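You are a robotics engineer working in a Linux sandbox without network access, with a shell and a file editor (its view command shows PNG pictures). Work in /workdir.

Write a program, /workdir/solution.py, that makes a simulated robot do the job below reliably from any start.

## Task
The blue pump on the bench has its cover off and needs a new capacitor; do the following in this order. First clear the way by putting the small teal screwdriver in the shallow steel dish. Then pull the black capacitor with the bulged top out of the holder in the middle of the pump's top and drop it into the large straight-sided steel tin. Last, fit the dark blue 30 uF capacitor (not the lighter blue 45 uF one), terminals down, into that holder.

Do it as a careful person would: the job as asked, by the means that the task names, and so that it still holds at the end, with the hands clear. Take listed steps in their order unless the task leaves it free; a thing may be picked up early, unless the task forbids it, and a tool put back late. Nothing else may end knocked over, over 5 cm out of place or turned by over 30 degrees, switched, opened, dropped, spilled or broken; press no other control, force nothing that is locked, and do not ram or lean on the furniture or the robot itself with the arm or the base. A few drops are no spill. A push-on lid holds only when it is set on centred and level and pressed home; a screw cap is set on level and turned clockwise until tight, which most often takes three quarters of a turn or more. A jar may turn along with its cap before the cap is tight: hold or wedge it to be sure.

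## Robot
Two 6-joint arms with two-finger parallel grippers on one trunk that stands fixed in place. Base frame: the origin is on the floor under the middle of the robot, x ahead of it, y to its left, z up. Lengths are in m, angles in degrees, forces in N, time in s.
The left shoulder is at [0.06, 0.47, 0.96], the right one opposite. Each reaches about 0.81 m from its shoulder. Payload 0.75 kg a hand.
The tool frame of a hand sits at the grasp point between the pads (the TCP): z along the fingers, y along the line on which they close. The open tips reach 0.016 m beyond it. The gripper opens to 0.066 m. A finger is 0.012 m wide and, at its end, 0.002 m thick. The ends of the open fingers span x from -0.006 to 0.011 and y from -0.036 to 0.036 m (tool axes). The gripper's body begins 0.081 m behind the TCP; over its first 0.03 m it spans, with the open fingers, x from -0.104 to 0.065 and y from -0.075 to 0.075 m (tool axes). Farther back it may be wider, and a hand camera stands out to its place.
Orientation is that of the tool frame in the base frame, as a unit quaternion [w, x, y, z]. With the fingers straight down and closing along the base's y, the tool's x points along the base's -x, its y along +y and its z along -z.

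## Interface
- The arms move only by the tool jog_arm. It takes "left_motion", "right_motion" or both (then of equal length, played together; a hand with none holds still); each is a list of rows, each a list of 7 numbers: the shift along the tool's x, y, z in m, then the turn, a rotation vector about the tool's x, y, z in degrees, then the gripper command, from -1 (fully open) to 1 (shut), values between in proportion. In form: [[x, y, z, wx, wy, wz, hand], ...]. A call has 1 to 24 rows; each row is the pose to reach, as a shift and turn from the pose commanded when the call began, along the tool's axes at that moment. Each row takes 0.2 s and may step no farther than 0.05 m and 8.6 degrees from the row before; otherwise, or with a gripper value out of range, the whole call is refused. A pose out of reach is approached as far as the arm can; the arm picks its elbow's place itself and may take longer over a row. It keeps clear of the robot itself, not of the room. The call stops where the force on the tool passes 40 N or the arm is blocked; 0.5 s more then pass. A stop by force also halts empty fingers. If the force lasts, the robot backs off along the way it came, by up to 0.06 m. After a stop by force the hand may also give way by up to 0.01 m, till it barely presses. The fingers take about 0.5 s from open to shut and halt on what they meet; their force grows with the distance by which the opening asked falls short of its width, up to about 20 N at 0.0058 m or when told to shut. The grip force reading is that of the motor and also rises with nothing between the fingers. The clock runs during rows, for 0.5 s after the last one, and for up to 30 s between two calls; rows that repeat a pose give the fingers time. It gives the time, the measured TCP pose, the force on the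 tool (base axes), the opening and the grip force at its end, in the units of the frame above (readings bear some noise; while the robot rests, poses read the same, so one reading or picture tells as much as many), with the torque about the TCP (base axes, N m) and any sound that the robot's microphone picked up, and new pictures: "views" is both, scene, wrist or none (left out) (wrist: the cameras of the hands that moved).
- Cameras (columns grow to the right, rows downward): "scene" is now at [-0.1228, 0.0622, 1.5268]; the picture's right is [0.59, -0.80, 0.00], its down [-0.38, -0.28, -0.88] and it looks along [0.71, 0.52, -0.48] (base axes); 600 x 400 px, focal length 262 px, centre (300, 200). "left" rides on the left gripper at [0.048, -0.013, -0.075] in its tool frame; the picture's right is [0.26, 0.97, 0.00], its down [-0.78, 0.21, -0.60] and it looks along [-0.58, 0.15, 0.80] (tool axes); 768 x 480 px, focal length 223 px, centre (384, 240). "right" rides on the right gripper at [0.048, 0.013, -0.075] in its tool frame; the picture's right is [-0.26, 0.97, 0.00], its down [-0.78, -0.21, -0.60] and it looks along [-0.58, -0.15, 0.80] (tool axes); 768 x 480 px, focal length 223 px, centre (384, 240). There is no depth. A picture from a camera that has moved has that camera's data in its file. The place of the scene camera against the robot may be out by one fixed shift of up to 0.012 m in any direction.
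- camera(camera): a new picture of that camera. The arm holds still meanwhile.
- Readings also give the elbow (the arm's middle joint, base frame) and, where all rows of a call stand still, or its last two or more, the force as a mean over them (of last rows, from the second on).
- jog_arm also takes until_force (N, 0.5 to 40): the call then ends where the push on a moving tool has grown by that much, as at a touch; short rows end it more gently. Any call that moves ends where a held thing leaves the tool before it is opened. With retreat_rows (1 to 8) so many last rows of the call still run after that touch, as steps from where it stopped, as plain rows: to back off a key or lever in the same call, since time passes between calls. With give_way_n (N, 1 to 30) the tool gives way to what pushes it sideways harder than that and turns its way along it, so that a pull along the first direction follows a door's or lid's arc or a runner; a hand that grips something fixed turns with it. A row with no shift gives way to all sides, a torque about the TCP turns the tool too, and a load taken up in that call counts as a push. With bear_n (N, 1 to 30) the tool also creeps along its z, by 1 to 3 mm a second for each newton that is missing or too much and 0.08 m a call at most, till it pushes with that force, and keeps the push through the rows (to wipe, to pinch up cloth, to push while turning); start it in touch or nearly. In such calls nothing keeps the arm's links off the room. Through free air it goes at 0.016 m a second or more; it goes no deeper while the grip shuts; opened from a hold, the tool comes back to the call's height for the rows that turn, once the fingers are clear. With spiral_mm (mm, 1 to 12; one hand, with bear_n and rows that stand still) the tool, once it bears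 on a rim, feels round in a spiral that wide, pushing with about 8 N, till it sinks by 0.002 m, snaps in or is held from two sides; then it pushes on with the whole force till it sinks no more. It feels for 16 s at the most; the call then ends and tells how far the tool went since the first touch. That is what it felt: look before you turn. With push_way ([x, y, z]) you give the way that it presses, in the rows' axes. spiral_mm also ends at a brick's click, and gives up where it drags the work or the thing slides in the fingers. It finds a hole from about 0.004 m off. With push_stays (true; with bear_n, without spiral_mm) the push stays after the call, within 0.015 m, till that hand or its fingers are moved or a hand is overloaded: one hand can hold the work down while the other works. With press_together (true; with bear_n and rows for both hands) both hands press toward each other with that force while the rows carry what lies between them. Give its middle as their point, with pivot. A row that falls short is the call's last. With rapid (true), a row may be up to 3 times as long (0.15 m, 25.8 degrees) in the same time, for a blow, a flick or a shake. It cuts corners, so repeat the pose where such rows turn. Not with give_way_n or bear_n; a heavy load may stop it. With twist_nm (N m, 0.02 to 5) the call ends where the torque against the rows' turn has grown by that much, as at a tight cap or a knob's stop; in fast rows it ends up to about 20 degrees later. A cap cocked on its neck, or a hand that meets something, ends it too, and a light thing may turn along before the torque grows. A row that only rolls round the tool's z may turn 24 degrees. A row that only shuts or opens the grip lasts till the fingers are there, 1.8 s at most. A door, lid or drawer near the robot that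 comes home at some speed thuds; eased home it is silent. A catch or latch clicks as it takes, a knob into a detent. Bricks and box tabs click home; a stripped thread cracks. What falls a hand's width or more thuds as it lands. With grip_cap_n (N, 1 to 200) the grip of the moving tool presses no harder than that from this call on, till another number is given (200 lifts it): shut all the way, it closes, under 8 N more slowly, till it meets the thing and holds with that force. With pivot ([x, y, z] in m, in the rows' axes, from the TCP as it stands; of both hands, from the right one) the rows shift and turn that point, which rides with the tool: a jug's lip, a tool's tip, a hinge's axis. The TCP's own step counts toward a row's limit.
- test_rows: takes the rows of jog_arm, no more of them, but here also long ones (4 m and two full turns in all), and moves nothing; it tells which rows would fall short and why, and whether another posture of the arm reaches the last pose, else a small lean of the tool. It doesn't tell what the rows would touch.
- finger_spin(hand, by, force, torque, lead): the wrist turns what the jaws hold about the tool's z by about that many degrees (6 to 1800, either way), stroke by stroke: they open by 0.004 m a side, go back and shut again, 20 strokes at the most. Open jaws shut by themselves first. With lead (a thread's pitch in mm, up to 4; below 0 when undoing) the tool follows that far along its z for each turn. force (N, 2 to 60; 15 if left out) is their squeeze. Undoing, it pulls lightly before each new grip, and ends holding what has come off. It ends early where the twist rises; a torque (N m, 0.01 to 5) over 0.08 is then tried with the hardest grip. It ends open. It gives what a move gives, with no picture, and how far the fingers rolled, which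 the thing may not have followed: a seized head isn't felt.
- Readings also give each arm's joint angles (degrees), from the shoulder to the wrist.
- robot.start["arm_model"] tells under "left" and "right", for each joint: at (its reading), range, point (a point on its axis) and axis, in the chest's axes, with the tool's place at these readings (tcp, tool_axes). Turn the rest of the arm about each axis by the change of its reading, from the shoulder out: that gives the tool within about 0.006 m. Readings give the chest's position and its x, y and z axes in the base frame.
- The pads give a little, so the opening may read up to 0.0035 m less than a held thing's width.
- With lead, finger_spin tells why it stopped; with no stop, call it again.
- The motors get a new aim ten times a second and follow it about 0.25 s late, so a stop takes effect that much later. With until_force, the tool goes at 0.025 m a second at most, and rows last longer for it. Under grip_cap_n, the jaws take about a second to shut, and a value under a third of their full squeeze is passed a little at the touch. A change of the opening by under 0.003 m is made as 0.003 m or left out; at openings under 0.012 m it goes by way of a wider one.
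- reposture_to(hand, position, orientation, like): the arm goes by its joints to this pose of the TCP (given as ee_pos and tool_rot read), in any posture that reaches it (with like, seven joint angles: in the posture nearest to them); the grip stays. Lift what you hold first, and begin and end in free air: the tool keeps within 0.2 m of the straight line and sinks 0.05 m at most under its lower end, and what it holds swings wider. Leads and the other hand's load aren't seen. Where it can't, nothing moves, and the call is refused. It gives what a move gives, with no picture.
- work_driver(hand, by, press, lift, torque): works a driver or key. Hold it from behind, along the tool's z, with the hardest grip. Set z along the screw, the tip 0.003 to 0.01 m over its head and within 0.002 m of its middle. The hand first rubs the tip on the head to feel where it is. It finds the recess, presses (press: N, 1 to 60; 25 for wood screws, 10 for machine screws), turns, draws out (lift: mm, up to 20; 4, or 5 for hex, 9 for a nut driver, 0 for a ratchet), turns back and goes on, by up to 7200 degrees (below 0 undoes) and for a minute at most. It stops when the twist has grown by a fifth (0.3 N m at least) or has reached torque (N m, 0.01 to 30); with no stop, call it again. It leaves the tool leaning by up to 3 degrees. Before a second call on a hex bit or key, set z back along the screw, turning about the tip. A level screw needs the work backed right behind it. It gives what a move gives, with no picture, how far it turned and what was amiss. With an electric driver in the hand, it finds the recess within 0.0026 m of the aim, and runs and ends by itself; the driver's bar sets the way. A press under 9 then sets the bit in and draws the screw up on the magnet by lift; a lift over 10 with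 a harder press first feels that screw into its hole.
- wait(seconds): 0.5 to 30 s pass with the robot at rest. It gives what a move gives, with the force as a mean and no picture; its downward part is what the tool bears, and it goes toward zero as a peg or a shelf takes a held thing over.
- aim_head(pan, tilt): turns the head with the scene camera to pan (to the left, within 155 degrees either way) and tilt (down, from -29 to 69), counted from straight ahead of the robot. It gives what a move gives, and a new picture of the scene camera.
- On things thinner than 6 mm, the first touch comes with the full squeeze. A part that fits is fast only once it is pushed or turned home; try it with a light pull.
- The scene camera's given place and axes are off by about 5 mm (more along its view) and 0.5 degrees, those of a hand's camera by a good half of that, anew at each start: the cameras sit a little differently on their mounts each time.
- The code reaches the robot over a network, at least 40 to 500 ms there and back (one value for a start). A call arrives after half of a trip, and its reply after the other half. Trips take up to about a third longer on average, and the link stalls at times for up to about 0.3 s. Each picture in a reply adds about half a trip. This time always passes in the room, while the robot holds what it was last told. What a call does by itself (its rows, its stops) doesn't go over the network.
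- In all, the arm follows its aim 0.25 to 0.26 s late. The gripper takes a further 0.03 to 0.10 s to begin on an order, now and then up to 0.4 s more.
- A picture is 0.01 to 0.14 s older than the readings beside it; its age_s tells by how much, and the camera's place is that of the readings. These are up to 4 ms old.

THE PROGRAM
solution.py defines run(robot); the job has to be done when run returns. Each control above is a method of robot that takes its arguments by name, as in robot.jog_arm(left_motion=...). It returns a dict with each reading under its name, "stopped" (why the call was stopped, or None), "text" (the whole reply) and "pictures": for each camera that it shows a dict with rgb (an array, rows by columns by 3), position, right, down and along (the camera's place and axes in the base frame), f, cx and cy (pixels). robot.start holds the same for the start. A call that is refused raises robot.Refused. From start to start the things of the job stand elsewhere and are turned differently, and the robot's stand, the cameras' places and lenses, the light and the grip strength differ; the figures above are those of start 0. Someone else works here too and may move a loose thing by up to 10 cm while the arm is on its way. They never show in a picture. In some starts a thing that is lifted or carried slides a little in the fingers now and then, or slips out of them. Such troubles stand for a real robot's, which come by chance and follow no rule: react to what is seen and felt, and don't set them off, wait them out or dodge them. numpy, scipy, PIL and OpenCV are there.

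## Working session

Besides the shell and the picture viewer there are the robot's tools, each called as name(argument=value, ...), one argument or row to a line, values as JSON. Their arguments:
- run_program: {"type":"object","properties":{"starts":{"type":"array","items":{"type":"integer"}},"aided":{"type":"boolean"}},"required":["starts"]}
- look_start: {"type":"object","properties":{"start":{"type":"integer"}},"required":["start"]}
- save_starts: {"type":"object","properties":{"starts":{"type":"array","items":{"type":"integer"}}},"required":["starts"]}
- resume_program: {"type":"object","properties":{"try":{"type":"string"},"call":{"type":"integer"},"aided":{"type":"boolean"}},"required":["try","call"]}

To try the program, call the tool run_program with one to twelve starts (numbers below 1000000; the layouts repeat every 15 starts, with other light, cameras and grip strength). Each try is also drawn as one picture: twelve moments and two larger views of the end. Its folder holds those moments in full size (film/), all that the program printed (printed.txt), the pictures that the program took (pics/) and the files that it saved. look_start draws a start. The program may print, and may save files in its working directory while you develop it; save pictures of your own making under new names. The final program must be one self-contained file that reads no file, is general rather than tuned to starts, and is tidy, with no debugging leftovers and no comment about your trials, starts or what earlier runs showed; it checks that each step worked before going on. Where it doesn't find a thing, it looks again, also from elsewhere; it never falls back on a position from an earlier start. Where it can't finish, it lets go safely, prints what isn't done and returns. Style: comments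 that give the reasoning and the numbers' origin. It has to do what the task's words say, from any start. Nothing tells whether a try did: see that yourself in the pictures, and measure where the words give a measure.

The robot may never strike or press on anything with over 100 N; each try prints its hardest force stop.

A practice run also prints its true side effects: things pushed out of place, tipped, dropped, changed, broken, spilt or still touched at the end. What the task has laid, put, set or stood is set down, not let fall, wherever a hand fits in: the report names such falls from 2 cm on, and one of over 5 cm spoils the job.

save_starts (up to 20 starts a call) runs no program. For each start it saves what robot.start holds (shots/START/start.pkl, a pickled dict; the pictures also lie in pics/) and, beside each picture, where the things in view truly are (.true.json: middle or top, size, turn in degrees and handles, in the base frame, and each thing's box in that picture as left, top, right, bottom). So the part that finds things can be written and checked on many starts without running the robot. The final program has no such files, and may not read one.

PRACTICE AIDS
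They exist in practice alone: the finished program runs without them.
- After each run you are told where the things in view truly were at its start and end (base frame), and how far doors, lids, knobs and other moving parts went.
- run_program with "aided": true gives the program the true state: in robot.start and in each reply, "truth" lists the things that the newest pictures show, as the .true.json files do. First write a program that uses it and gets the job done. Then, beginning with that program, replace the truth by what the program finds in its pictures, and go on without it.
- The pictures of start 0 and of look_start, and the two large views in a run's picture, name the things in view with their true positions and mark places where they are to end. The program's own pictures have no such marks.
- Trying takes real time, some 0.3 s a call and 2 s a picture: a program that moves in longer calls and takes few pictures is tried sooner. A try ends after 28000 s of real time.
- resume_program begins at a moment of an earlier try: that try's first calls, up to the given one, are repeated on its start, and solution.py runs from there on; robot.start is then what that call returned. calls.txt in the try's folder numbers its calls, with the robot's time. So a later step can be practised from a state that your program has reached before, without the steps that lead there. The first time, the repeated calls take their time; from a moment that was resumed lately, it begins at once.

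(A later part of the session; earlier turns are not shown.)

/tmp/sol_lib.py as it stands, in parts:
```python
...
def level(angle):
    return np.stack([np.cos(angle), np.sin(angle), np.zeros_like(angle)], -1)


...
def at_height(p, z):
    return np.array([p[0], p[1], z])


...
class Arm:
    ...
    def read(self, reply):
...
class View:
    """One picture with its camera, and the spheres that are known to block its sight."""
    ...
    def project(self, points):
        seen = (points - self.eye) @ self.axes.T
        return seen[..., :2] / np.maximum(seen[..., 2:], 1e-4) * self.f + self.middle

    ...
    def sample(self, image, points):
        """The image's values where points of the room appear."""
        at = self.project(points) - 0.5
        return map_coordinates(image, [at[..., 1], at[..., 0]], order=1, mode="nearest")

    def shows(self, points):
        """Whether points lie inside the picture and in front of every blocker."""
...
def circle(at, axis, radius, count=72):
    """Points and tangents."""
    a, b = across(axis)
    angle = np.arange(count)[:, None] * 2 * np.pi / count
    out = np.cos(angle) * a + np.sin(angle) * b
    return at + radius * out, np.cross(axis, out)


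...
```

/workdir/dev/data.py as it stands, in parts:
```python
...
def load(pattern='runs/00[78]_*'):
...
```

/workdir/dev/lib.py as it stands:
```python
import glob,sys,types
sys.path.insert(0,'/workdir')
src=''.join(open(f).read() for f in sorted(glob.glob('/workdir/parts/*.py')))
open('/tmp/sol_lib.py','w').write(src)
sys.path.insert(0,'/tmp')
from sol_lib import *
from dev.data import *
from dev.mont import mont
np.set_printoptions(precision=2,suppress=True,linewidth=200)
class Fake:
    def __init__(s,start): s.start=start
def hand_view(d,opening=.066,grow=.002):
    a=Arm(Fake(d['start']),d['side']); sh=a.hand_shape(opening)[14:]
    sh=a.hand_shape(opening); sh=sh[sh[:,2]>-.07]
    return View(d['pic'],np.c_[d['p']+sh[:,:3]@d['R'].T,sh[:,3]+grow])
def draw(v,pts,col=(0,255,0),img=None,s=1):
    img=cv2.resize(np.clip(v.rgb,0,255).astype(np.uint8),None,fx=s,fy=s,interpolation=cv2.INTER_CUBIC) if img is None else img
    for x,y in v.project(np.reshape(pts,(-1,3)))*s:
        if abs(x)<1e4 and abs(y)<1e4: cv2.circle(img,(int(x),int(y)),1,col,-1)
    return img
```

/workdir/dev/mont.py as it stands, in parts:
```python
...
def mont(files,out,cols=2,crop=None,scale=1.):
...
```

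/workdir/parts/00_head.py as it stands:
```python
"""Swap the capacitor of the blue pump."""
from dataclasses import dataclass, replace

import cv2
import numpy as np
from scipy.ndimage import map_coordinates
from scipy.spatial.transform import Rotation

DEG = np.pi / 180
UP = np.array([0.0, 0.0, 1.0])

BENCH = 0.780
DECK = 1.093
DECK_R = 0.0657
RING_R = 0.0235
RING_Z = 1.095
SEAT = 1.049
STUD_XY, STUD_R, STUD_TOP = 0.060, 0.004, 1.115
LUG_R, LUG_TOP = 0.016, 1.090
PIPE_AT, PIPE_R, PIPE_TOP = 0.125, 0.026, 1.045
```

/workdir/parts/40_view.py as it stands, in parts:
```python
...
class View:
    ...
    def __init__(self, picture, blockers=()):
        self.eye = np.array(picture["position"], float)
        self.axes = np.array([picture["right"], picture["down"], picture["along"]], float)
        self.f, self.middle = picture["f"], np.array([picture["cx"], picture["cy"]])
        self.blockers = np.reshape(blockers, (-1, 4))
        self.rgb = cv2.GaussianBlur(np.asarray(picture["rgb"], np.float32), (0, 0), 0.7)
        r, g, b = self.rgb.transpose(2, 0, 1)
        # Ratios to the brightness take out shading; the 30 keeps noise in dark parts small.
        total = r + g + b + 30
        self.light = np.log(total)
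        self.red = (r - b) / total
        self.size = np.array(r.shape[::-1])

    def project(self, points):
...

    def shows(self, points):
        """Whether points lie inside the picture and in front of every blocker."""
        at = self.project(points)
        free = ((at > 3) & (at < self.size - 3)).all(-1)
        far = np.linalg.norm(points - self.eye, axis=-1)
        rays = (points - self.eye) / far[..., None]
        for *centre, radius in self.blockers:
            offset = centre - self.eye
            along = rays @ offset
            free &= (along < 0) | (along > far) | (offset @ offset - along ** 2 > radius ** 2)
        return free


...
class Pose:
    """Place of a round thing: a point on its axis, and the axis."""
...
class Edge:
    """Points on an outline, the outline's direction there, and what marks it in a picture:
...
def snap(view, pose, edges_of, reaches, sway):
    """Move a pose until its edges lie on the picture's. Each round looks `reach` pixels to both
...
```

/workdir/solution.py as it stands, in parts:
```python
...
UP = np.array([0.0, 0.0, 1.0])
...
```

View /workdir/pics/m.png

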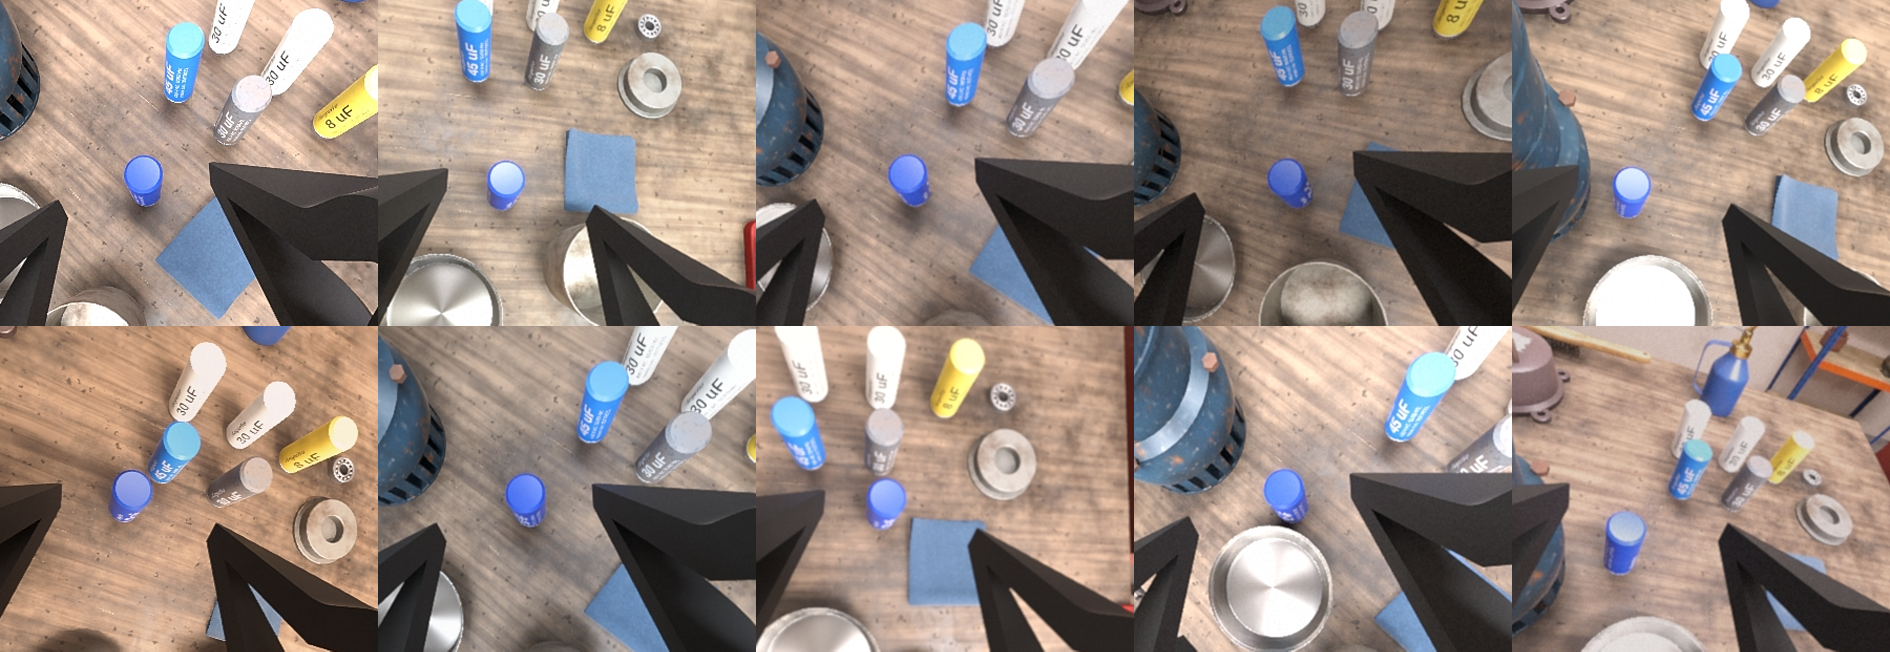

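View /workdir/pics/m2.png

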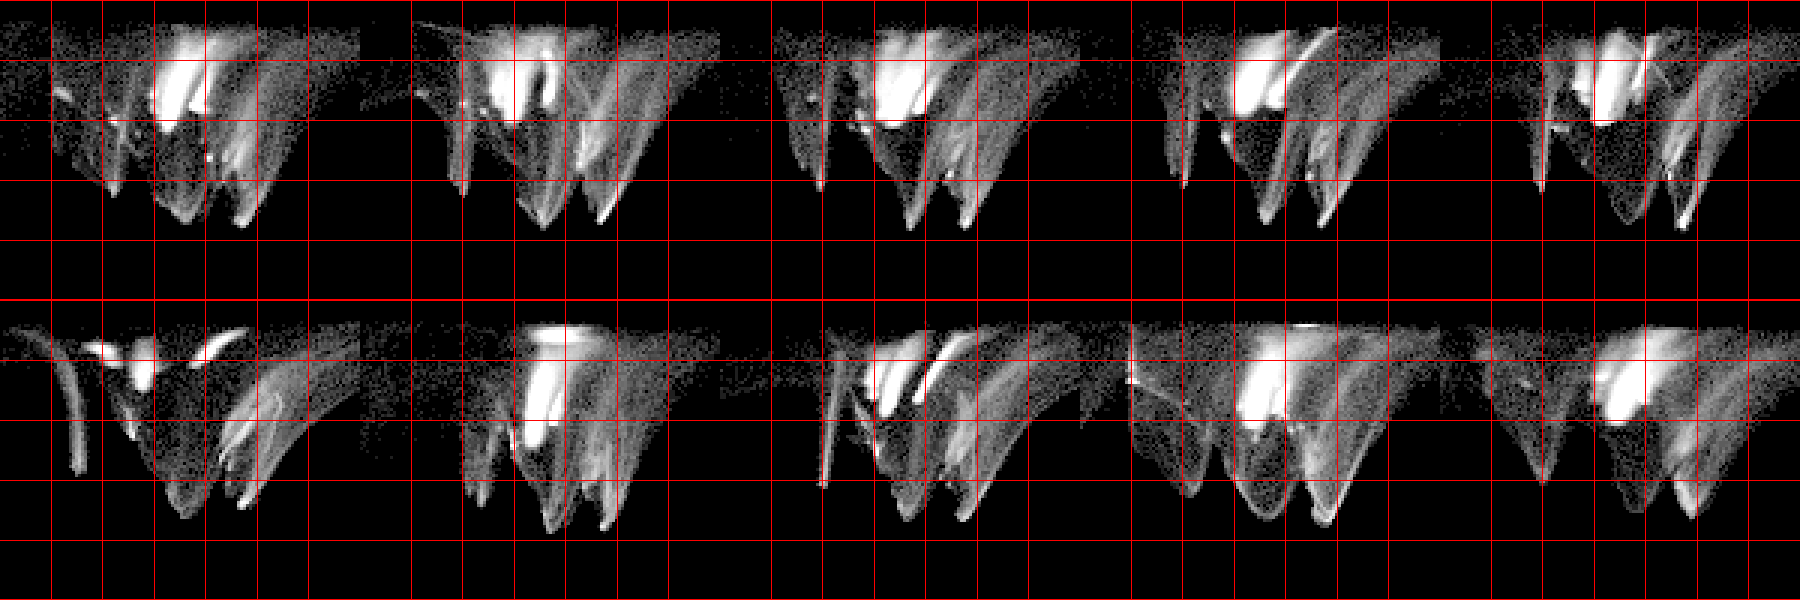

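```bash
cd /workdir; cat > dev/t5.py <<'E'
from lib import *
D=load()
def plan_grid(around,half,cell):
    t=np.arange(-half,half+cell/2,cell)
    return np.stack([*np.meshgrid(around[0]+t,around[1]+t,indexing='ij'),np.full((len(t),len(t)),around[2])],-1)
def rim_search(view,around,half,radius,scales,cell=.0025):
    grid=plan_grid(around,half+radius,cell); seen=view.shows(grid)
    field=0
    for image,contrast in ((view.light,.04),(view.red,.008)):
        gx,gy=np.gradient(cv2.GaussianBlur(view.sample(image,grid),(0,0),.7)/contrast)
        field=field+(gx+1j*gy)**2
    field=field/(abs(field)+1)*seen
    out=[]
    for s in scales:
        r=radius*s
        n=int(r/cell)+2; x,y=np.mgrid[-n:n+1,-n:n+1]; d=np.hypot(x,y)+1e-9
        k=np.maximum(1.3-abs(d-r/cell),0); k/=k.sum(); kk=k*((x+1j*y)/d)**2
        sc=cv2.filter2D(field.real.copy(),-1,kk.real,borderType=0)+cv2.filter2D(field.imag.copy(),-1,kk.imag,borderType=0)
        vis=cv2.filter2D(seen*1.,-1,k,borderType=0)
        out.append(sc/np.sqrt(np.maximum(vis,.35)))
    out=np.array(out); best=out.max(0); res=[]
    for _ in range(4):
        i=np.unravel_index(best.argmax(),best.shape); s=scales[out[(slice(None),)+i].argmax()]
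        res.append((best[i],view.eye+(grid[i]-view.eye)/s,s)); best[np.linalg.norm(grid-grid[i],axis=-1)<.04]=-1
    return res
if __name__=='__main__':
  for d in D:
    if d['side']=='scene' and d['tag'] in('survey',):
        v=View(d['pic'])
        for name,z,r in (('nut dish',.821,.0735),('scrap tin',.869,.059)):
            P=at_height(d['T'][name]['centre'],z); res=rim_search(v,P,.45,r,[.97,1,1.03])
            print(d['run'],d['tag'],name,*['%.2f %s %.2f |'%(s,np.round((c-P)*1e3),k) for s,c,k in res[:3]])
  for d in D:
    for name,z,r in (('nut dish',.821,.0735),('scrap tin',.869,.059)):
      if d['side']!='scene' and d['tag'].startswith(name.split()[1]):
        v=hand_view(d,grow=.004)
        P=at_height(d['T'][name]['centre'],z); h=v.eye[2]-z; res=rim_search(v,P,.14,r,h/(h+np.arange(-.03,.031,.004)))
        print(d['run'],d['tag'],name,*['%.2f %s %.2f |'%(s,np.round((c-P)*1e3),k) for s,c,k in res[:3]])
E
cd dev; time python3 t5.py
```

```text
007_start2 survey nut dish 0.72 [-10.   7.  20.] 1.03 | 0.46 [ 84. 182.  20.] 1.03 | 0.41 [-49.   9.  20.] 1.03 |
007_start2 survey scrap tin 0.90 [-38. 186. -20.] 0.97 | 0.75 [3. 6. 0.] 1.00 | 0.52 [ 41. 356.   0.] 1.00 |
007_start5 survey nut dish 0.70 [-15.  -4.  20.] 1.03 | 0.51 [-45. 229. -21.] 0.97 | 0.51 [-285. -106.   20.] 1.03 |
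007_start5 survey scrap tin 0.79 [-213.   66.  -20.] 0.97 | 0.68 [ 1. 13.  0.] 1.00 | 0.52 [-266.  224.   19.] 1.03 |
008_start1 survey nut dish 0.67 [ 12.   1. -21.] 0.97 | 0.47 [ 89. 199.  20.] 1.03 | 0.41 [475. 269.  20.] 1.03 |
008_start1 survey scrap tin 0.89 [-63. 210. -20.] 0.97 | 0.77 [1. 6. 0.] 1.00 | 0.50 [ 21. 391.   0.] 1.00 |
008_start14 survey nut dish 0.69 [-12.   5.  20.] 1.03 | 0.55 [ 65. 180.  20.] 1.03 | 0.46 [-34.  16.   0.] 1.00 |
008_start14 survey scrap tin 0.86 [-54. 202. -20.] 0.97 | 0.71 [3. 3. 0.] 1.00 | 0.47 [  1. 353.  19.] 1.03 |
008_start19 survey nut dish 0.73 [-6. -4.  0.] 1.00 | 0.52 [ 75. 164.  20.] 1.03 | 0.48 [ 106. -233.  -21.] 0.97 |
008_start19 survey scrap tin 0.92 [-81. 206. -20.] 0.97 | 0.75 [-4. -2.  0.] 1.00 | 0.46 [-18. 369.  19.] 1.03 |
008_start30 survey nut dish 0.67 [-14.  -1.  20.] 1.03 | 0.52 [-70. 236. -21.] 0.97 | 0.45 [-171.  458.  -21.] 0.97 |
008_start30 survey scrap tin 0.69 [ 3. 13.  0.] 1.00 | 0.59 [-190.   81.  -20.] 0.97 | 0.53 [-273.  249.   19.] 1.03 |
008_start33 survey nut dish 0.71 [-8.  2. 20.] 1.03 | 0.50 [130. 189. -21.] 0.97 | 0.49 [-46.   9.  20.] 1.03 |
008_start33 survey scrap tin 0.91 [-71. 206. -20.] 0.97 | 0.76 [8. 1. 0.] 1.00 | 0.49 [ 23. 371.   0.] 1.00 |
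008_start38 survey nut dish 0.60 [-14. -12.  20.] 1.03 | 0.48 [-80. 194. -21.] 0.97 | 0.42 [-34. -16.   0.] 1.00 |
008_start38 survey scrap tin 0.68 [3. 8. 0.] 1.00 | 0.60 [-137.  129.  -20.] 0.97 | 0.54 [-207.  296.  -20.] 0.97 |
008_start42 survey nut dish 0.65 [-11.   8.  20.] 1.03 | 0.46 [ 77. 219.  20.] 1.03 | 0.44 [  84. -183.  -21.] 0.97 |
008_start42 survey scrap tin 0.81 [-65. 185. -20.] 0.97 | 0.70 [ 20.   2. -20.] 0.97 | 0.52 [ 25. 391. -20.] 0.97 |
008_start51 survey nut dish 0.73 [ 1. -6.  0.] 1.00 | 0.51 [ 89. 175. -21.] 0.97 | 0.41 [  24. -204.  -21.] 0.97 |
008_start51 survey scrap tin 0.88 [  4. 169. -20.] 0.97 | 0.67 [ 6. -4.  0.] 1.00 | 0.53 [133. -35. -20.] 0.97 |
007_start2 dishfar nut dish 0.76 [-9. -4. 14.] 1.07 | 0.36 [   7. -150.   18.] 1.09 | 0.36 [179. 174. -10.] 0.96 |
007_start2 dishnear nut dish 0.68 [-9. -6.  6.] 1.04 | 0.42 [  -2. -140.   18.] 1.14 | 0.41 [-135.   82.   -2.] 0.99 |
007_start2 tinfar scrap tin 0.75 [ -8. 130.  18.] 1.08 | 0.71 [-11.   4.  -2.] 0.99 | 0.50 [-146.   21.  -30.] 0.89 |
007_start2 tinnear scrap tin 0.68 [ -5. 132.  10.] 1.06 | 0.62 [-4.  9. -2.] 0.99 | 0.43 [ 88. -58. -26.] 0.86 |
007_start5 dishfar nut dish 0.76 [ -8.  -7. -10.] 0.96 | 0.62 [-44. 199. -18.] 0.93 | 0.59 [ 252. -110.  -30.] 0.88 |
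007_start5 dishnear nut dish 0.65 [-7.  5. -6.] 0.96 | 0.62 [-43. 212. -22.] 0.87 | 0.32 [174. -64. -30.] 0.83 |
007_start5 tinfar scrap tin 0.81 [ -8.  -4. -14.] 0.95 | 0.59 [-191. -142.  -10.] 0.96 | 0.43 [ 150. -201.   -2.] 0.99 |
007_start5 tinnear scrap tin 0.69 [  6.   2. -26.] 0.86 | 0.45 [ 151. -161.   -2.] 0.99 | 0.44 [107. 102.  22.] 1.15 |
008_start1 dishfar nut dish 0.72 [-1. -0.  2.] 1.01 | 0.38 [-148.   77.  -10.] 0.96 | 0.37 [-144.  132.   -2.] 0.99 |
008_start1 dishnear nut dish 0.67 [ 2.  2. -2.] 0.99 | 0.38 [  40. -246.  -30.] 0.83 | 0.32 [-141.  -37.   -6.] 0.96 |
008_start1 tinfar scrap tin 0.79 [-6. -6. -2.] 0.99 | 0.64 [-34. 194.  -6.] 0.98 | 0.47 [-132.   29.  -10.] 0.96 |
008_start1 tinnear scrap tin 0.70 [-4.  1. -2.] 0.99 | 0.65 [-34. 200. -10.] 0.94 | 0.36 [162. -28.  26.] 1.19 |
008_start14 dishfar nut dish 0.72 [-1.  5.  2.] 1.01 | 0.39 [-164.  137.  -10.] 0.96 | 0.37 [181. 178. -18.] 0.93 |
008_start14 dishnear nut dish 0.65 [-1.  2.  2.] 1.01 | 0.36 [ 175. -220.  -30.] 0.83 | 0.36 [  27. -179.  -26.] 0.85 |
008_start14 tinfar scrap tin 0.73 [ -8. -11. -18.] 0.93 | 0.73 [-37. 136. -30.] 0.89 | 0.61 [-166.   10.  -30.] 0.89 |
008_start14 tinnear scrap tin 0.70 [ -7.  12. -14.] 0.92 | 0.64 [-40. 152. -30.] 0.85 | 0.43 [ 28. 241. -30.] 0.85 |
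008_start19 dishfar nut dish 0.76 [-6.  6. -2.] 0.99 | 0.46 [-158.   -5.  -30.] 0.88 | 0.37 [118. -26.  26.] 1.13 |
008_start19 dishnear nut dish 0.68 [ 5. 11. -2.] 0.99 | 0.39 [ 202. -184.  -30.] 0.83 | 0.36 [  16. -160.   14.] 1.11 |
008_start30 dishfar nut dish 0.76 [ 2. -3. 14.] 1.07 | 0.60 [-38. 242. -26.] 0.90 | 0.60 [ 211. -145.    2.] 1.01 |
008_start30 dishnear nut dish 0.66 [-11.  -8.  -2.] 0.99 | 0.61 [-43. 217. -22.] 0.87 | 0.52 [ 189. -158.   10.] 1.08 |
008_start30 tinfar scrap tin 0.89 [6. 1. 6.] 1.03 | 0.61 [-189. -107.  -30.] 0.89 | 0.50 [ 196. -180.  -30.] 0.89 |
008_start30 tinnear scrap tin 0.72 [-2. -6.  2.] 1.01 | 0.43 [ 109. -157.   22.] 1.15 | 0.37 [231. 113. -30.] 0.85 |
008_start33 dishfar nut dish 0.73 [9. 2. 2.] 1.01 | 0.39 [  17. -154.   30.] 1.16 | 0.37 [-126.   94.  -22.] 0.91 |
008_start33 dishnear nut dish 0.70 [ 2. -7. -2.] 0.99 | 0.36 [164. 162. -30.] 0.82 | 0.34 [  18. -137.   30.] 1.27 |
008_start33 tinfar scrap tin 0.73 [-1.  7. -2.] 0.99 | 0.68 [-33. 147.  26.] 1.12 | 0.43 [-123.   41.   -6.] 0.98 |
008_start33 tinnear scrap tin 0.71 [-1.  4. -2.] 0.99 | 0.66 [-29. 146.  10.] 1.06 | 0.38 [169. -55.  18.] 1.12 |
008_start38 dishfar nut dish 0.76 [-0. -2.  6.] 1.03 | 0.56 [-63. 185.  -6.] 0.97 | 0.47 [-148. -200.  -30.] 0.88 |
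008_start38 dishnear nut dish 0.64 [-78. 185. -14.] 0.91 | 0.63 [-14.  -1.   2.] 1.01 | 0.49 [236. -30. -14.] 0.91 |
008_start38 tinfar scrap tin 0.82 [ 0. -1. -6.] 0.98 | 0.55 [-170. -119.  -18.] 0.93 | 0.54 [-54. 125.   2.] 1.01 |
008_start38 tinnear scrap tin 0.78 [-1. -2. -2.] 0.99 | 0.49 [ 203. -170.  -26.] 0.86 | 0.49 [-49. 128. -14.] 0.92 |
008_start42 dishfar nut dish 0.69 [6. 7. 2.] 1.01 | 0.46 [  62. -251.  -30.] 0.88 | 0.36 [-113.   94.    2.] 1.01 |
008_start42 dishnear nut dish 0.72 [10.  2.  2.] 1.01 | 0.40 [ 120. -138.  -26.] 0.85 | 0.38 [  -9. -155.  -30.] 0.83 |
008_start42 tinfar scrap tin 0.74 [ 10. 115.  14.] 1.06 | 0.72 [ 5. -3.  6.] 1.03 | 0.37 [  35. -111.    2.] 1.01 |
008_start42 tinnear scrap tin 0.75 [ 15. 124.  -6.] 0.96 | 0.67 [3. 0. 2.] 1.01 | 0.38 [-126.  205.  -26.] 0.86 |
008_start51 dishfar nut dish 0.67 [-2.  0.  6.] 1.03 | 0.44 [ 162. -226.  -30.] 0.88 | 0.37 [136. 183.  14.] 1.07 |
008_start51 dishnear nut dish 0.64 [-2.  5.  6.] 1.04 | 0.43 [ 163. -218.  -30.] 0.83 | 0.38 [-166.  112.   -6.] 0.96 |
008_start51 tinfar scrap tin 0.84 [ 26. 125.  10.] 1.04 | 0.72 [-2.  0.  2.] 1.01 | 0.65 [-120.  -19.  -26.] 0.90 |
008_start51 tinnear scrap tin 0.83 [ 25. 130.  -6.] 0.96 | 0.62 [-4.  2. -2.] 0.99 | 0.33 [-112.  -49.  -14.] 0.92 |
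real	0m10.497s
user	0m10.041s
sys	0m0.616s
```

```bash
cd /workdir; cat > dev/t6.py <<'E'
from t5 import *
ims=[]
for name,z,r,rf,zf in (('nut dish',.821,.0735,.055,.784),('scrap tin',.869,.059,.059,.782)):
  for tag in ('survey',name.split()[1]+'far'):
    for d in [d for d in D if d['tag']==tag][1:10:2]:
        v=hand_view(d,grow=.004) if tag!='survey' else View(d['pic'])
        P=at_height(d['T'][name]['centre'],z); h=v.eye[2]-z; res=rim_search(v,P,.03,r,h/(h+np.arange(-.03,.031,.004)) if tag!='survey' else [1.])
        c=res[0][1]; u=v.project(c); w=45 if tag=='survey' else 110; s=300/w/2
        im=cv2.resize(d['pic']['rgb'],None,fx=s,fy=s,interpolation=cv2.INTER_CUBIC)
        draw(v,circle(c,UP,r,24)[0],img=im,s=s); draw(v,circle(c+UP*(zf-z),UP,rf,24)[0],(255,0,0),img=im,s=s)
        im=cv2.copyMakeBorder(im,300,300,300,300,0); x,y=(u*s+150).astype(int); ims.append(im[y:y+300,x:x+300])
mont(ims,'/workdir/pics/m.png',5)
E
cd dev; python3 t6.py
```

```text
(no output)
```

View /workdir/pics/m.png

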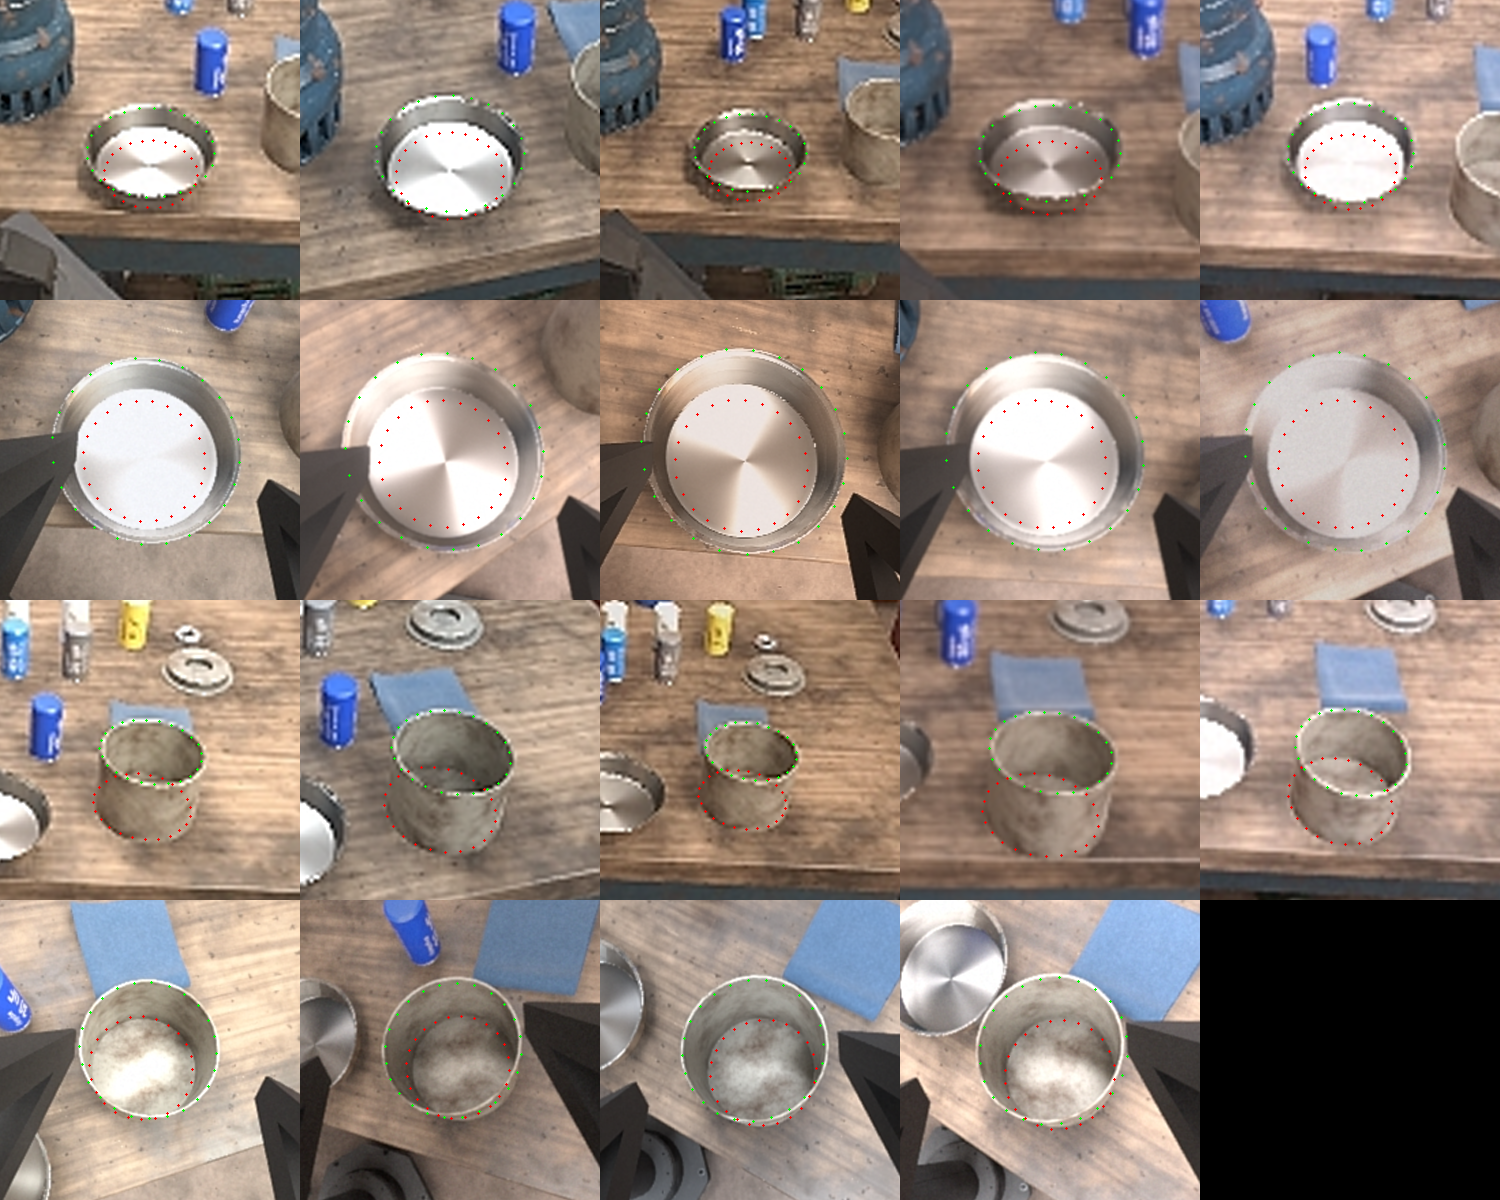

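```bash
cd /workdir; cat > parts/50_find.py <<'E'


# ---------------------------------------------------------------- finding round things

@dataclass(frozen=True)
class Ring:
    """A circle on a thing, `rise` above its top face, and what marks it in a picture."""
    radius: float
    rise: float
    image: str
    contrast: float
    line: bool = False


# Contrasts are about half of what these edges show in a dim, hazy picture.
DECK_RINGS = (Ring(DECK_R, 0.0, "red", 0.04), Ring(FLANGE_R, 0.0, "blue", 0.04),
              Ring(RING_R, 0.001, "light", 0.2, line=True))
DISH_RINGS = (Ring(DISH_R - 0.002, 0.0, "light", 0.06, line=True), Ring(0.0625, -0.036, "light", 0.1))
TIN_RINGS = (Ring(TIN_R - 0.001, 0.0, "light", 0.1, line=True),)


def level_grid(around, half, cell):
    t = np.arange(-half, half + cell / 2, cell)
    return around + np.stack([*np.meshgrid(t, t, indexing="ij"), np.zeros((len(t), len(t)))], -1)


def ring_votes(view, ring, grid, cell, margin):
    """For each inner cell of a level grid: the share of the ring round it that is marked in
    the picture, and the share that is in sight."""
    flat = view.sample(getattr(view, ring.image), grid + ring.rise * UP) / ring.contrast
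    seen = view.shows(grid + ring.rise * UP)
    count = len(grid) - 2 * margin
    votes, sight = np.zeros((2, count, count))

    def shifted(image, way, extra):
        i, j = np.rint(way[:2] * (ring.radius / cell + extra)).astype(int) + margin
        return image[i:i + count, j:j + count]

    ways = level(np.arange(48) * 2 * np.pi / 48)
    for way in ways:
        inner, on, outer = (shifted(flat, way, extra) for extra in (-2, 0, 2))
        signal = on - np.maximum(inner, outer) if ring.line else inner - outer
        votes += np.clip(signal, -0.5, 1) * shifted(seen, way, 0)
        sight += shifted(seen, way, 0)
    return votes / len(ways), sight / len(ways)


def find_rings(view, rings, around, half, lifts=(0.0,), allowed=None):
    """The best place for an upright round thing within `half` of `around`, at any of the given
    changes of height. Its fit is the vote, less for a thing that is partly hidden."""
    cell = max(np.linalg.norm(around - view.eye) / view.f, 0.0015)
    margin = int(max(ring.radius for ring in rings) / cell) + 4
    grid = level_grid(around, half + margin * cell, cell)
    inner = grid[margin:-margin, margin:-margin]
    free = True if allowed is None else allowed(inner)
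    best = Pose(around, UP, 0.0)
    for lift in lifts:
        votes, sight = np.mean([ring_votes(view, ring, grid + lift * UP, cell, margin) for ring in rings], 0)
        score = votes / np.sqrt(np.maximum(sight, 0.3)) * free
        peak = np.unravel_index(score.argmax(), score.shape)
        if score[peak] > best.fit:
            best = Pose(inner[peak] + lift * UP, UP, score[peak])
    return best


def snap_rings(view, rings, pose, sway):
    def edges(at, axis):
        return [Edge(*circle(at + ring.rise * axis, axis, ring.radius), at + ring.rise * axis,
                     getattr(view, ring.image), ring.contrast, ring.line) for ring in rings]
    return snap(view, pose, edges, (6, 3, 2), sway)
E
python3 - <<'E'
s=open('/workdir/parts/00_head.py').read()
s=s.replace("DECK_R = 0.0657","DECK_R = 0.0653\nFLANGE_R = 0.0775").replace("RING_R = 0.0235","RING_R = 0.0231")
s+="DISH_R, DISH_TOP = 0.075, 0.822\nTIN_R, TIN_TOP = 0.060, 0.870\n"
open('/workdir/parts/00_head.py','w').write(s)
s=open('/workdir/parts/40_view.py').read()
s=s.replace("        self.red = (r - b) / total\n","        self.red = (r - b) / total\n        self.blue = -self.red\n")
open('/workdir/parts/40_view.py','w').write(s)
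E
cat > dev/t7.py <<'E'
from lib import *
D=load()
def second(v,R,P,half,lifts,b,ex=None):
    return find_rings(v,R,P,half,lifts,lambda g:(np.linalg.norm((g-b.at)[...,:2],axis=-1)>.05)&(True if ex is None else np.linalg.norm((g-ex)[...,:2],axis=-1)>.1))
for d in D:
    if d['side']=='scene' and d['tag'] in('survey',):
        v=View(d['pic']); o=[]
        for name,z,R in (('nut dish',.822,DISH_RINGS),('scrap tin',.87,TIN_RINGS),('bulged capacitor',DECK,DECK_RINGS[:2])):
            P=at_height(d['T'][name]['centre'],z); b=find_rings(v,R,P,.5,(-.01,0,.01)); c=second(v,R,P,.5,(-.01,0,.01),b)
            o+=[name[-4:],'%.2f %s / %.2f %s'%(b.fit,np.round((b.at-P)*1e3),c.fit,np.round((c.at-P)[:2]*1e3))]
        print(d['run'],*o)
for name,z,R,tags in (('nut dish',.822,DISH_RINGS,('dishfar','dishnear')),('scrap tin',.87,TIN_RINGS,('tinfar','tinnear')),('bulged capacitor',DECK,DECK_RINGS,('far','driver'))):
  for d in D:
      if d['side']!='scene' and d['tag'] in tags:
        v=hand_view(d,grow=.004); L=np.arange(-.03,.031,.005)
        P=at_height(d['T'][name]['centre'],z); b=find_rings(v,R,P,.14,L); c=second(v,R,P,.14,L,b); s=snap_rings(v,R,b,3*DEG)
        print(d['run'],d['tag'],'%.2f %s / %.2f %s'%(b.fit,np.round((b.at-P)*1e3),c.fit,np.round((c.at-P)[:2]*1e3)),'snap %.2f'%s.fit,np.round((s.at-P)*1e3),np.round(s.axis[:2]/DEG,1))
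E
cd dev; time python3 t7.py
```

```text
007_start2 dish 0.52 [ 13.   0. -10.] / 0.32 [-48. -71.]  tin 0.65 [-4.  6. 10.] / 0.13 [-327. -430.] itor 0.46 [-5.  4. 10.] / 0.46 [-144.   10.]
007_start5 dish 0.47 [-4. 16. 10.] / 0.31 [ 493. -311.]  tin 0.43 [-6.  2. 10.] / 0.14 [ 302. -397.] itor 0.37 [ -70. -274.   10.] / 0.37 [-450. -370.]
008_start1 dish 0.45 [ 10.  -5. -10.] / 0.31 [139.  40.]  tin 0.40 [-8.  4. 10.] / 0.14 [-435. -485.] itor 0.46 [-7. -1. 10.] / 0.43 [-150.   16.]
008_start14 dish 0.45 [ 5.  5. 10.] / 0.30 [279. 466.]  tin 0.39 [-7.  4. 10.] / 0.20 [-420. -497.] itor 0.46 [-9. -0. 10.] / 0.41 [-152.  -79.]
008_start19 dish 0.43 [ 11.  -3. -10.] / 0.30 [ -51. -452.]  tin 0.61 [-11.  -4.  10.] / 0.15 [-404. -486.] itor 0.45 [-26. -13.  10.] / 0.41 [-118.    7.]
008_start30 dish 0.47 [ 6. 23.  0.] / 0.33 [ 467. -298.]  tin 0.29 [-6.  3. 10.] / 0.18 [ 114. -247.] itor 0.42 [ -19. -227.    0.] / 0.38 [-444. -387.]
008_start33 dish 0.50 [ 5. -8.  0.] / 0.29 [267. -98.]  tin 0.49 [-1. -1. 10.] / 0.17 [-393. -469.] itor 0.50 [-7. -1. 10.] / 0.41 [-206.  -25.]
008_start38 dish 0.42 [  8.  22. -10.] / 0.32 [ 463. -333.]  tin 0.28 [5. 2. 0.] / 0.13 [ 342. -351.] itor 0.38 [ -69. -281.   10.] / 0.36 [  76. -315.]
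008_start42 dish 0.43 [ 15.   2. -10.] / 0.27 [ -59. -406.]  tin 0.53 [-7.  6. 10.] / 0.27 [-341. -470.] itor 0.46 [-5.  1. 10.] / 0.44 [-145.   10.]
008_start51 dish 0.51 [ 19. -13. -10.] / 0.30 [-97. -85.]  tin 0.56 [-2. -6. 10.] / 0.08 [  39. -225.] itor 0.41 [-124.    5.    0.] / 0.41 [-20. -13.]
007_start2 dishfar 0.52 [-9. -5.  5.] / 0.21 [-138.  -33.] snap 0.67 [-10.  -6.   7.] [-2.6 -2.8]
007_start2 dishnear 0.45 [-12.  -5.   5.] / 0.29 [-120.  117.] snap 0.61 [-10.  -2.   5.] [3.4 2.9]
007_start5 dishfar 0.52 [ -5.  -8. -10.] / 0.20 [-102.  -63.] snap 0.83 [-7. -6. -4.] [0.3 2. ]
007_start5 dishnear 0.46 [-5.  7.  0.] / 0.27 [112.  54.] snap 0.74 [-4.  7.  2.] [2.1 2.4]
008_start1 dishfar 0.53 [-2. -0. -5.] / 0.25 [108. -59.] snap 0.72 [-2.  1.  1.] [0.5 3.4]
008_start1 dishnear 0.32 [-2.  1.  5.] / 0.32 [-114.   87.] snap 0.85 [ 2. -1.  3.] [4.2 0.7]
008_start14 dishfar 0.54 [-3.  4.  0.] / 0.19 [111. -69.] snap 0.70 [-2.  7.  4.] [1.2 3.5]
008_start14 dishnear 0.52 [-3.  3.  0.] / 0.24 [-138.   -3.] snap 0.66 [0. 7. 4.] [3.1 4.4]
008_start19 dishfar 0.57 [-5.  6.  0.] / 0.21 [ -47. -132.] snap 0.77 [-5.  7. -2.] [1.1 3.9]
008_start19 dishnear 0.48 [ 6. 12.  5.] / 0.25 [105. -41.] snap 0.71 [ 6. 13.  6.] [3.4 0.2]
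008_start30 dishfar 0.49 [ 3. -2. 15.] / 0.22 [ 48. 117.] snap 0.81 [ 3. -2. 15.] [-2.2 -1.8]
008_start30 dishnear 0.53 [-11. -11.  -5.] / 0.27 [-50. -98.] snap 0.74 [-11.  -8.  -1.] [-1.9  4.2]
008_start33 dishfar 0.56 [ 6. -0.  0.] / 0.30 [109. -74.] snap 0.74 [5. 1. 1.] [-2.1  1.8]
008_start33 dishnear 0.48 [-2. -6.  0.] / 0.29 [-135.  -11.] snap 0.66 [-0. -4.  2.] [-0.2 -0.9]
008_start38 dishfar 0.53 [ 1. -3.  0.] / 0.20 [141. 120.] snap 0.75 [ 0. -2.  7.] [-1.7 -0. ]
008_start38 dishnear 0.47 [-14.  -2.   5.] / 0.25 [106.  40.] snap 0.69 [-15.   0.   3.] [-2.3  3.9]
008_start42 dishfar 0.44 [4. 9. 0.] / 0.19 [ 94. 111.] snap 0.67 [5. 9. 4.] [-0.1  2.3]
008_start42 dishnear 0.38 [6. 6. 0.] / 0.29 [120.   9.] snap 0.59 [4. 4. 6.] [-0.6 -2.1]
008_start51 dishfar 0.40 [-3.  1.  0.] / 0.23 [-78. 124.] snap 0.63 [-4.  1.  6.] [-0.2  4.3]
008_start51 dishnear 0.42 [-2.  6.  0.] / 0.28 [-129.   34.] snap 0.53 [-2.  7.  3.] [2.3 2.5]
007_start2 tinfar 0.62 [-12.   6.   0.] / 0.29 [-11. 141.] snap 0.99 [-10.   6.  -3.] [ 3.6 -2.2]
007_start2 tinnear 0.53 [-6.  7.  0.] / 0.21 [ 90. -27.] snap 1.00 [-6.  6. -2.] [ 3.9 -3.2]
007_start5 tinfar 0.76 [ -5.  -3. -15.] / 0.10 [-101.   64.] snap 1.00 [ -6.  -3. -13.] [1.3 2.2]
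007_start5 tinnear 0.79 [ -3.   4. -10.] / 0.30 [-140.   69.] snap 1.00 [ -4.   5. -10.] [0.6 1.7]
008_start1 tinfar 0.77 [-3. -3. -5.] / 0.10 [-126.  133.] snap 1.00 [-4. -4. -4.] [0.8 1.6]
008_start1 tinnear 0.63 [-5.  4.  0.] / 0.12 [ 138. -137.] snap 1.00 [-4.  4. -1.] [0.5 1. ]
008_start14 tinfar 0.48 [ -6.  -9. -15.] / 0.19 [-41. 127.] snap 0.98 [ -6.  -8. -13.] [1.  5.7]
008_start14 tinnear 0.58 [ -6.  12. -10.] / 0.25 [-41. 139.] snap 0.98 [-7. 13. -8.] [0.1 5. ]
008_start30 tinfar 0.48 [ 6. -0. 10.] / 0.23 [-135.   97.] snap 1.00 [ 6. -1.  6.] [-2.1 -1.3]
008_start30 tinnear 0.32 [-2. -6.  5.] / 0.19 [-120.   88.] snap 0.95 [-1. -7.  2.] [-1.1 -0.7]
008_start33 tinfar 0.85 [-0.  4.  5.] / 0.13 [-137.   99.] snap 0.98 [-1.  4.  3.] [ 0.9 -2. ]
008_start33 tinnear 0.54 [-2.  1.  5.] / 0.16 [-35. 138.] snap 0.93 [-1.  1.  2.] [ 1.5 -1.4]
008_start38 tinfar 0.77 [-0. -3.  0.] / 0.51 [-57. 120.] snap 1.00 [ 0. -3. -3.] [-0.5  1.3]
008_start38 tinnear 0.71 [-0. -3.  0.] / 0.39 [-50. 124.] snap 0.99 [-0. -3. -2.] [-0.7  1.3]
008_start42 tinfar 0.74 [6. 1. 5.] / 0.14 [ 12. 120.] snap 0.98 [5. 2. 4.] [-1.2  1.8]
008_start42 tinnear 0.79 [4. 1. 5.] / 0.17 [ 16. 129.] snap 1.00 [3. 2. 4.] [-2.   1.7]
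008_start51 tinfar 0.63 [ 1.  3. -5.] / 0.19 [ 30. 130.] snap 0.99 [-0.  1. -3.] [-0.7  1.2]
008_start51 tinnear 0.71 [-5.  3. -5.] / 0.21 [ 28. 141.] snap 1.00 [-6.  3. -4.] [-1.2  1.4]
007_start2 far 0.57 [-6. -5. 10.] / 0.22 [ -32. -132.] snap 0.68 [-5. -6.  8.] [-0.7  1. ]
007_start2 driver 0.55 [-5. -6.  5.] / 0.21 [  3. 124.] snap 0.70 [-4. -6.  5.] [-0.2  1. ]
007_start5 far 0.65 [  7.  -6. -15.] / 0.20 [109. -99.] snap 0.68 [  7.  -7. -16.] [-0.4  1.7]
007_start5 driver 0.51 [  6.  -2. -10.] / 0.22 [  67. -107.] snap 0.66 [ 4. -2. -9.] [-1.3  2.1]
008_start1 far 0.55 [-2. -0.  0.] / 0.20 [-74. -95.] snap 0.66 [-1. -2. -4.] [0.  0.5]
008_start1 driver 0.48 [ 1. -0. -5.] / 0.21 [ -27. -120.] snap 0.68 [ 1. -1. -4.] [0.4 0.3]
008_start14 far 0.53 [-3.  9.  0.] / 0.19 [ -47. -116.] snap 0.62 [-1.  7. -4.] [0.6 0.1]
008_start14 driver 0.41 [-2.  7.  0.] / 0.23 [-48.  34.] snap 0.55 [ 1.  7. -1.] [ 0.2 -0.2]
008_start19 far 0.56 [-9. -6. -5.] / 0.30 [ -32. -134.] snap 0.68 [-8. -7. -7.] [1.8 1.9]
008_start19 driver 0.50 [ -3.  -0. -15.] / 0.20 [105.  52.] snap 0.68 [ -5.   0. -10.] [2.3 2. ]
008_start30 far 0.63 [-3. 10. 15.] / 0.24 [-87. 112.] snap 0.72 [-4. 12. 11.] [ 0.6 -3.6]
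008_start30 driver 0.45 [-6.  7. 15.] / 0.22 [  82. -125.] snap 0.68 [-5. 10. 11.] [ 0.4 -3.8]
008_start33 far 0.51 [9. 7. 0.] / 0.18 [ 15. 132.] snap 0.67 [9. 7. 1.] [-1.9 -2.6]
008_start33 driver 0.41 [ 3. -2. 15.] / 0.23 [ -27. -122.] snap 0.65 [ 2. -2. 12.] [-3.3 -2.5]
008_start38 far 0.61 [ 1. -3.  5.] / 0.20 [ 76. -92.] snap 0.71 [ 2. -1. -3.] [-1.2 -0.1]
008_start38 driver 0.47 [-0. -3. -5.] / 0.20 [  63. -110.] snap 0.63 [-0. -3. -4.] [-1.3  1.2]
008_start42 far 0.53 [-0. 10.  5.] / 0.21 [ -20. -111.] snap 0.63 [ 1.  9. -0.] [ 0.2 -1.6]
008_start42 driver 0.49 [1. 6. 5.] / 0.20 [-72.  19.] snap 0.65 [1. 7. 5.] [ 0.4 -2.1]
008_start51 far 0.53 [-6. -2. 10.] / 0.28 [ -18. -132.] snap 0.64 [-4. -3.  3.] [-0.1  1.5]
008_start51 driver 0.47 [-5. -0.  0.] / 0.22 [ -33. -114.] snap 0.63 [-3.  1. -1.] [0.9 1.5]
real	2m7.280s
user	2m3.434s
sys	0m3.658s
```

```bash
cd /workdir; python3 - <<'E'
s=open('/workdir/parts/40_view.py').read()
s=s.replace('''        self.blockers = np.reshape(blockers, (-1, 4))
''','')
s=s.replace('''        self.size = np.array(r.shape[::-1])
''','''        self.pixels = np.stack(np.meshgrid(np.arange(r.shape[1]), np.arange(r.shape[0])), -1) + 0.5
        self.clear = np.pad(np.ones((r.shape[0] - 6, r.shape[1] - 6), np.uint8), 3)
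        self.hide(blockers)

    def hide(self, spheres):
        """Leave out all that the given spheres cover."""
        rays = self.rays(self.pixels[1::2, 1::2])
        free = np.ones(rays.shape[:2], bool)
        for *centre, radius in spheres:
            offset = centre - self.eye
            free &= rays @ offset < np.sqrt(max(offset @ offset - radius ** 2, 0))
        self.clear = self.clear & cv2.resize(free.astype(np.uint8), self.clear.shape[::-1])
''')
i=s.index('    def shows'); j=s.index('@dataclass\nclass Pose')
s=s[:i]+'''    def shows(self, points):
        return self.sample(self.clear, points) > 0


'''+s[j:]
open('/workdir/parts/40_view.py','w').write(s)
E
cat > dev/t8.py <<'E'
from lib import *
D=load()
rs=np.arange(.056,.084,.001)
for rise,label in((0,'rim'),(-.036,'floor')):
  A=[]
  for d in D:
      if d['side']!='scene' and d['tag'] in ('dishfar','dishnear'):
        v=hand_view(d,grow=.004); L=np.arange(-.03,.031,.005)
        P=at_height(d['T']['nut dish']['centre'],.822); b=find_rings(v,DISH_RINGS,P,.03,L); s=snap_rings(v,DISH_RINGS,b,1*DEG)
        pts=np.array([circle(s.at+s.axis*rise,s.axis,r,240)[0] for r in rs]); m=v.shows(pts).all(0)
        A.append([v.sample(im,pts)[:,m].mean(1) for im in (v.light,v.blue)]+[abs(np.gradient(v.sample(v.light,pts)[:,m],axis=0)).mean(1)])
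  A=np.array(A); print(label); print(np.round(rs*1e3).astype(int))
  for k in range(3): print(np.round((A[:,k]-(k<2)*A[:,k,-1:]).mean(0)*1e3).astype(int)); print(np.round((A[:,k]-(k<2)*A[:,k,-1:]).std(0)*1e3).astype(int))
E
cd dev; time python3 t8.py
```

```text
rim
[56 57 58 59 60 61 62 63 64 65 66 67 68 69 70 71 72 73 74 75 76 77 78 79 80 81 82 83 84]
[ 34  24  13   4  -7  -9  -7  -8  -9  -1  18  37  53  67  75  84 106 120  77  36  17  11  11  11  10   9   7   4   0]
[116 118 120 116 113 111 107 101  98  99 100  98  94  88  80  77  77  77  57  48  46  45  41  35  30  25  18  10   0]
[48 47 47 46 46 45 45 45 44 44 44 44 44 43 41 38 33 26 16  8  4  2  1  0  0  0  0  0  0]
[11 11 10 11 11 11 11 11 11 11 12 12 12 12 12 12 12 10  8  8  7  6  4  3  2  1  1  1  0]
[27 27 27 27 25 23 27 32 33 30 28 32 38 42 48 54 51 49 58 43 27 21 21 21 20 20 20 20 21]
[15 14 13 13 11  8 10 16 18 11 10 15 20 14 17 14 17 24 25 21 16  9  9  9  7  8  9  8  9]
floor
[56 57 58 59 60 61 62 63 64 65 66 67 68 69 70 71 72 73 74 75 76 77 78 79 80 81 82 83 84]
[ 219  214  209  205  198  180  125   19  -65 -102 -117 -125 -129 -127 -119 -109 -100  -87  -73  -62  -54  -49  -44  -36  -23  -15  -10   -6    0]
[ 97  97  99 101 104 108 118 126 124 115 105  97  94  92  85  79  75  73  70  65  60  56  53  50  50  46  30  12   0]
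[25 26 26 26 26 26 25 21 18 16 14 13 13 12 12 12 12 11 11 10  9  7  6  5  5  3  2  1  0]
[12 12 12 12 12 11 10  8  7  7  6  6  6  6  6  6  6  6  5  5  5  5  5  6  5  4  2  1  0]
[ 7  7  8 11 18 40 83 97 66 45 36 33 30 28 28 24 20 21 22 24 24 21 20 23 25 29 32 30 32]
[ 2  2  2  4 12 20 26 30 22 19 22 20 20 16 12 12  8  8  8  9  8  7  8 12 11 11 16 14 15]
real	0m9.083s
user	0m8.875s
sys	0m0.281s
```

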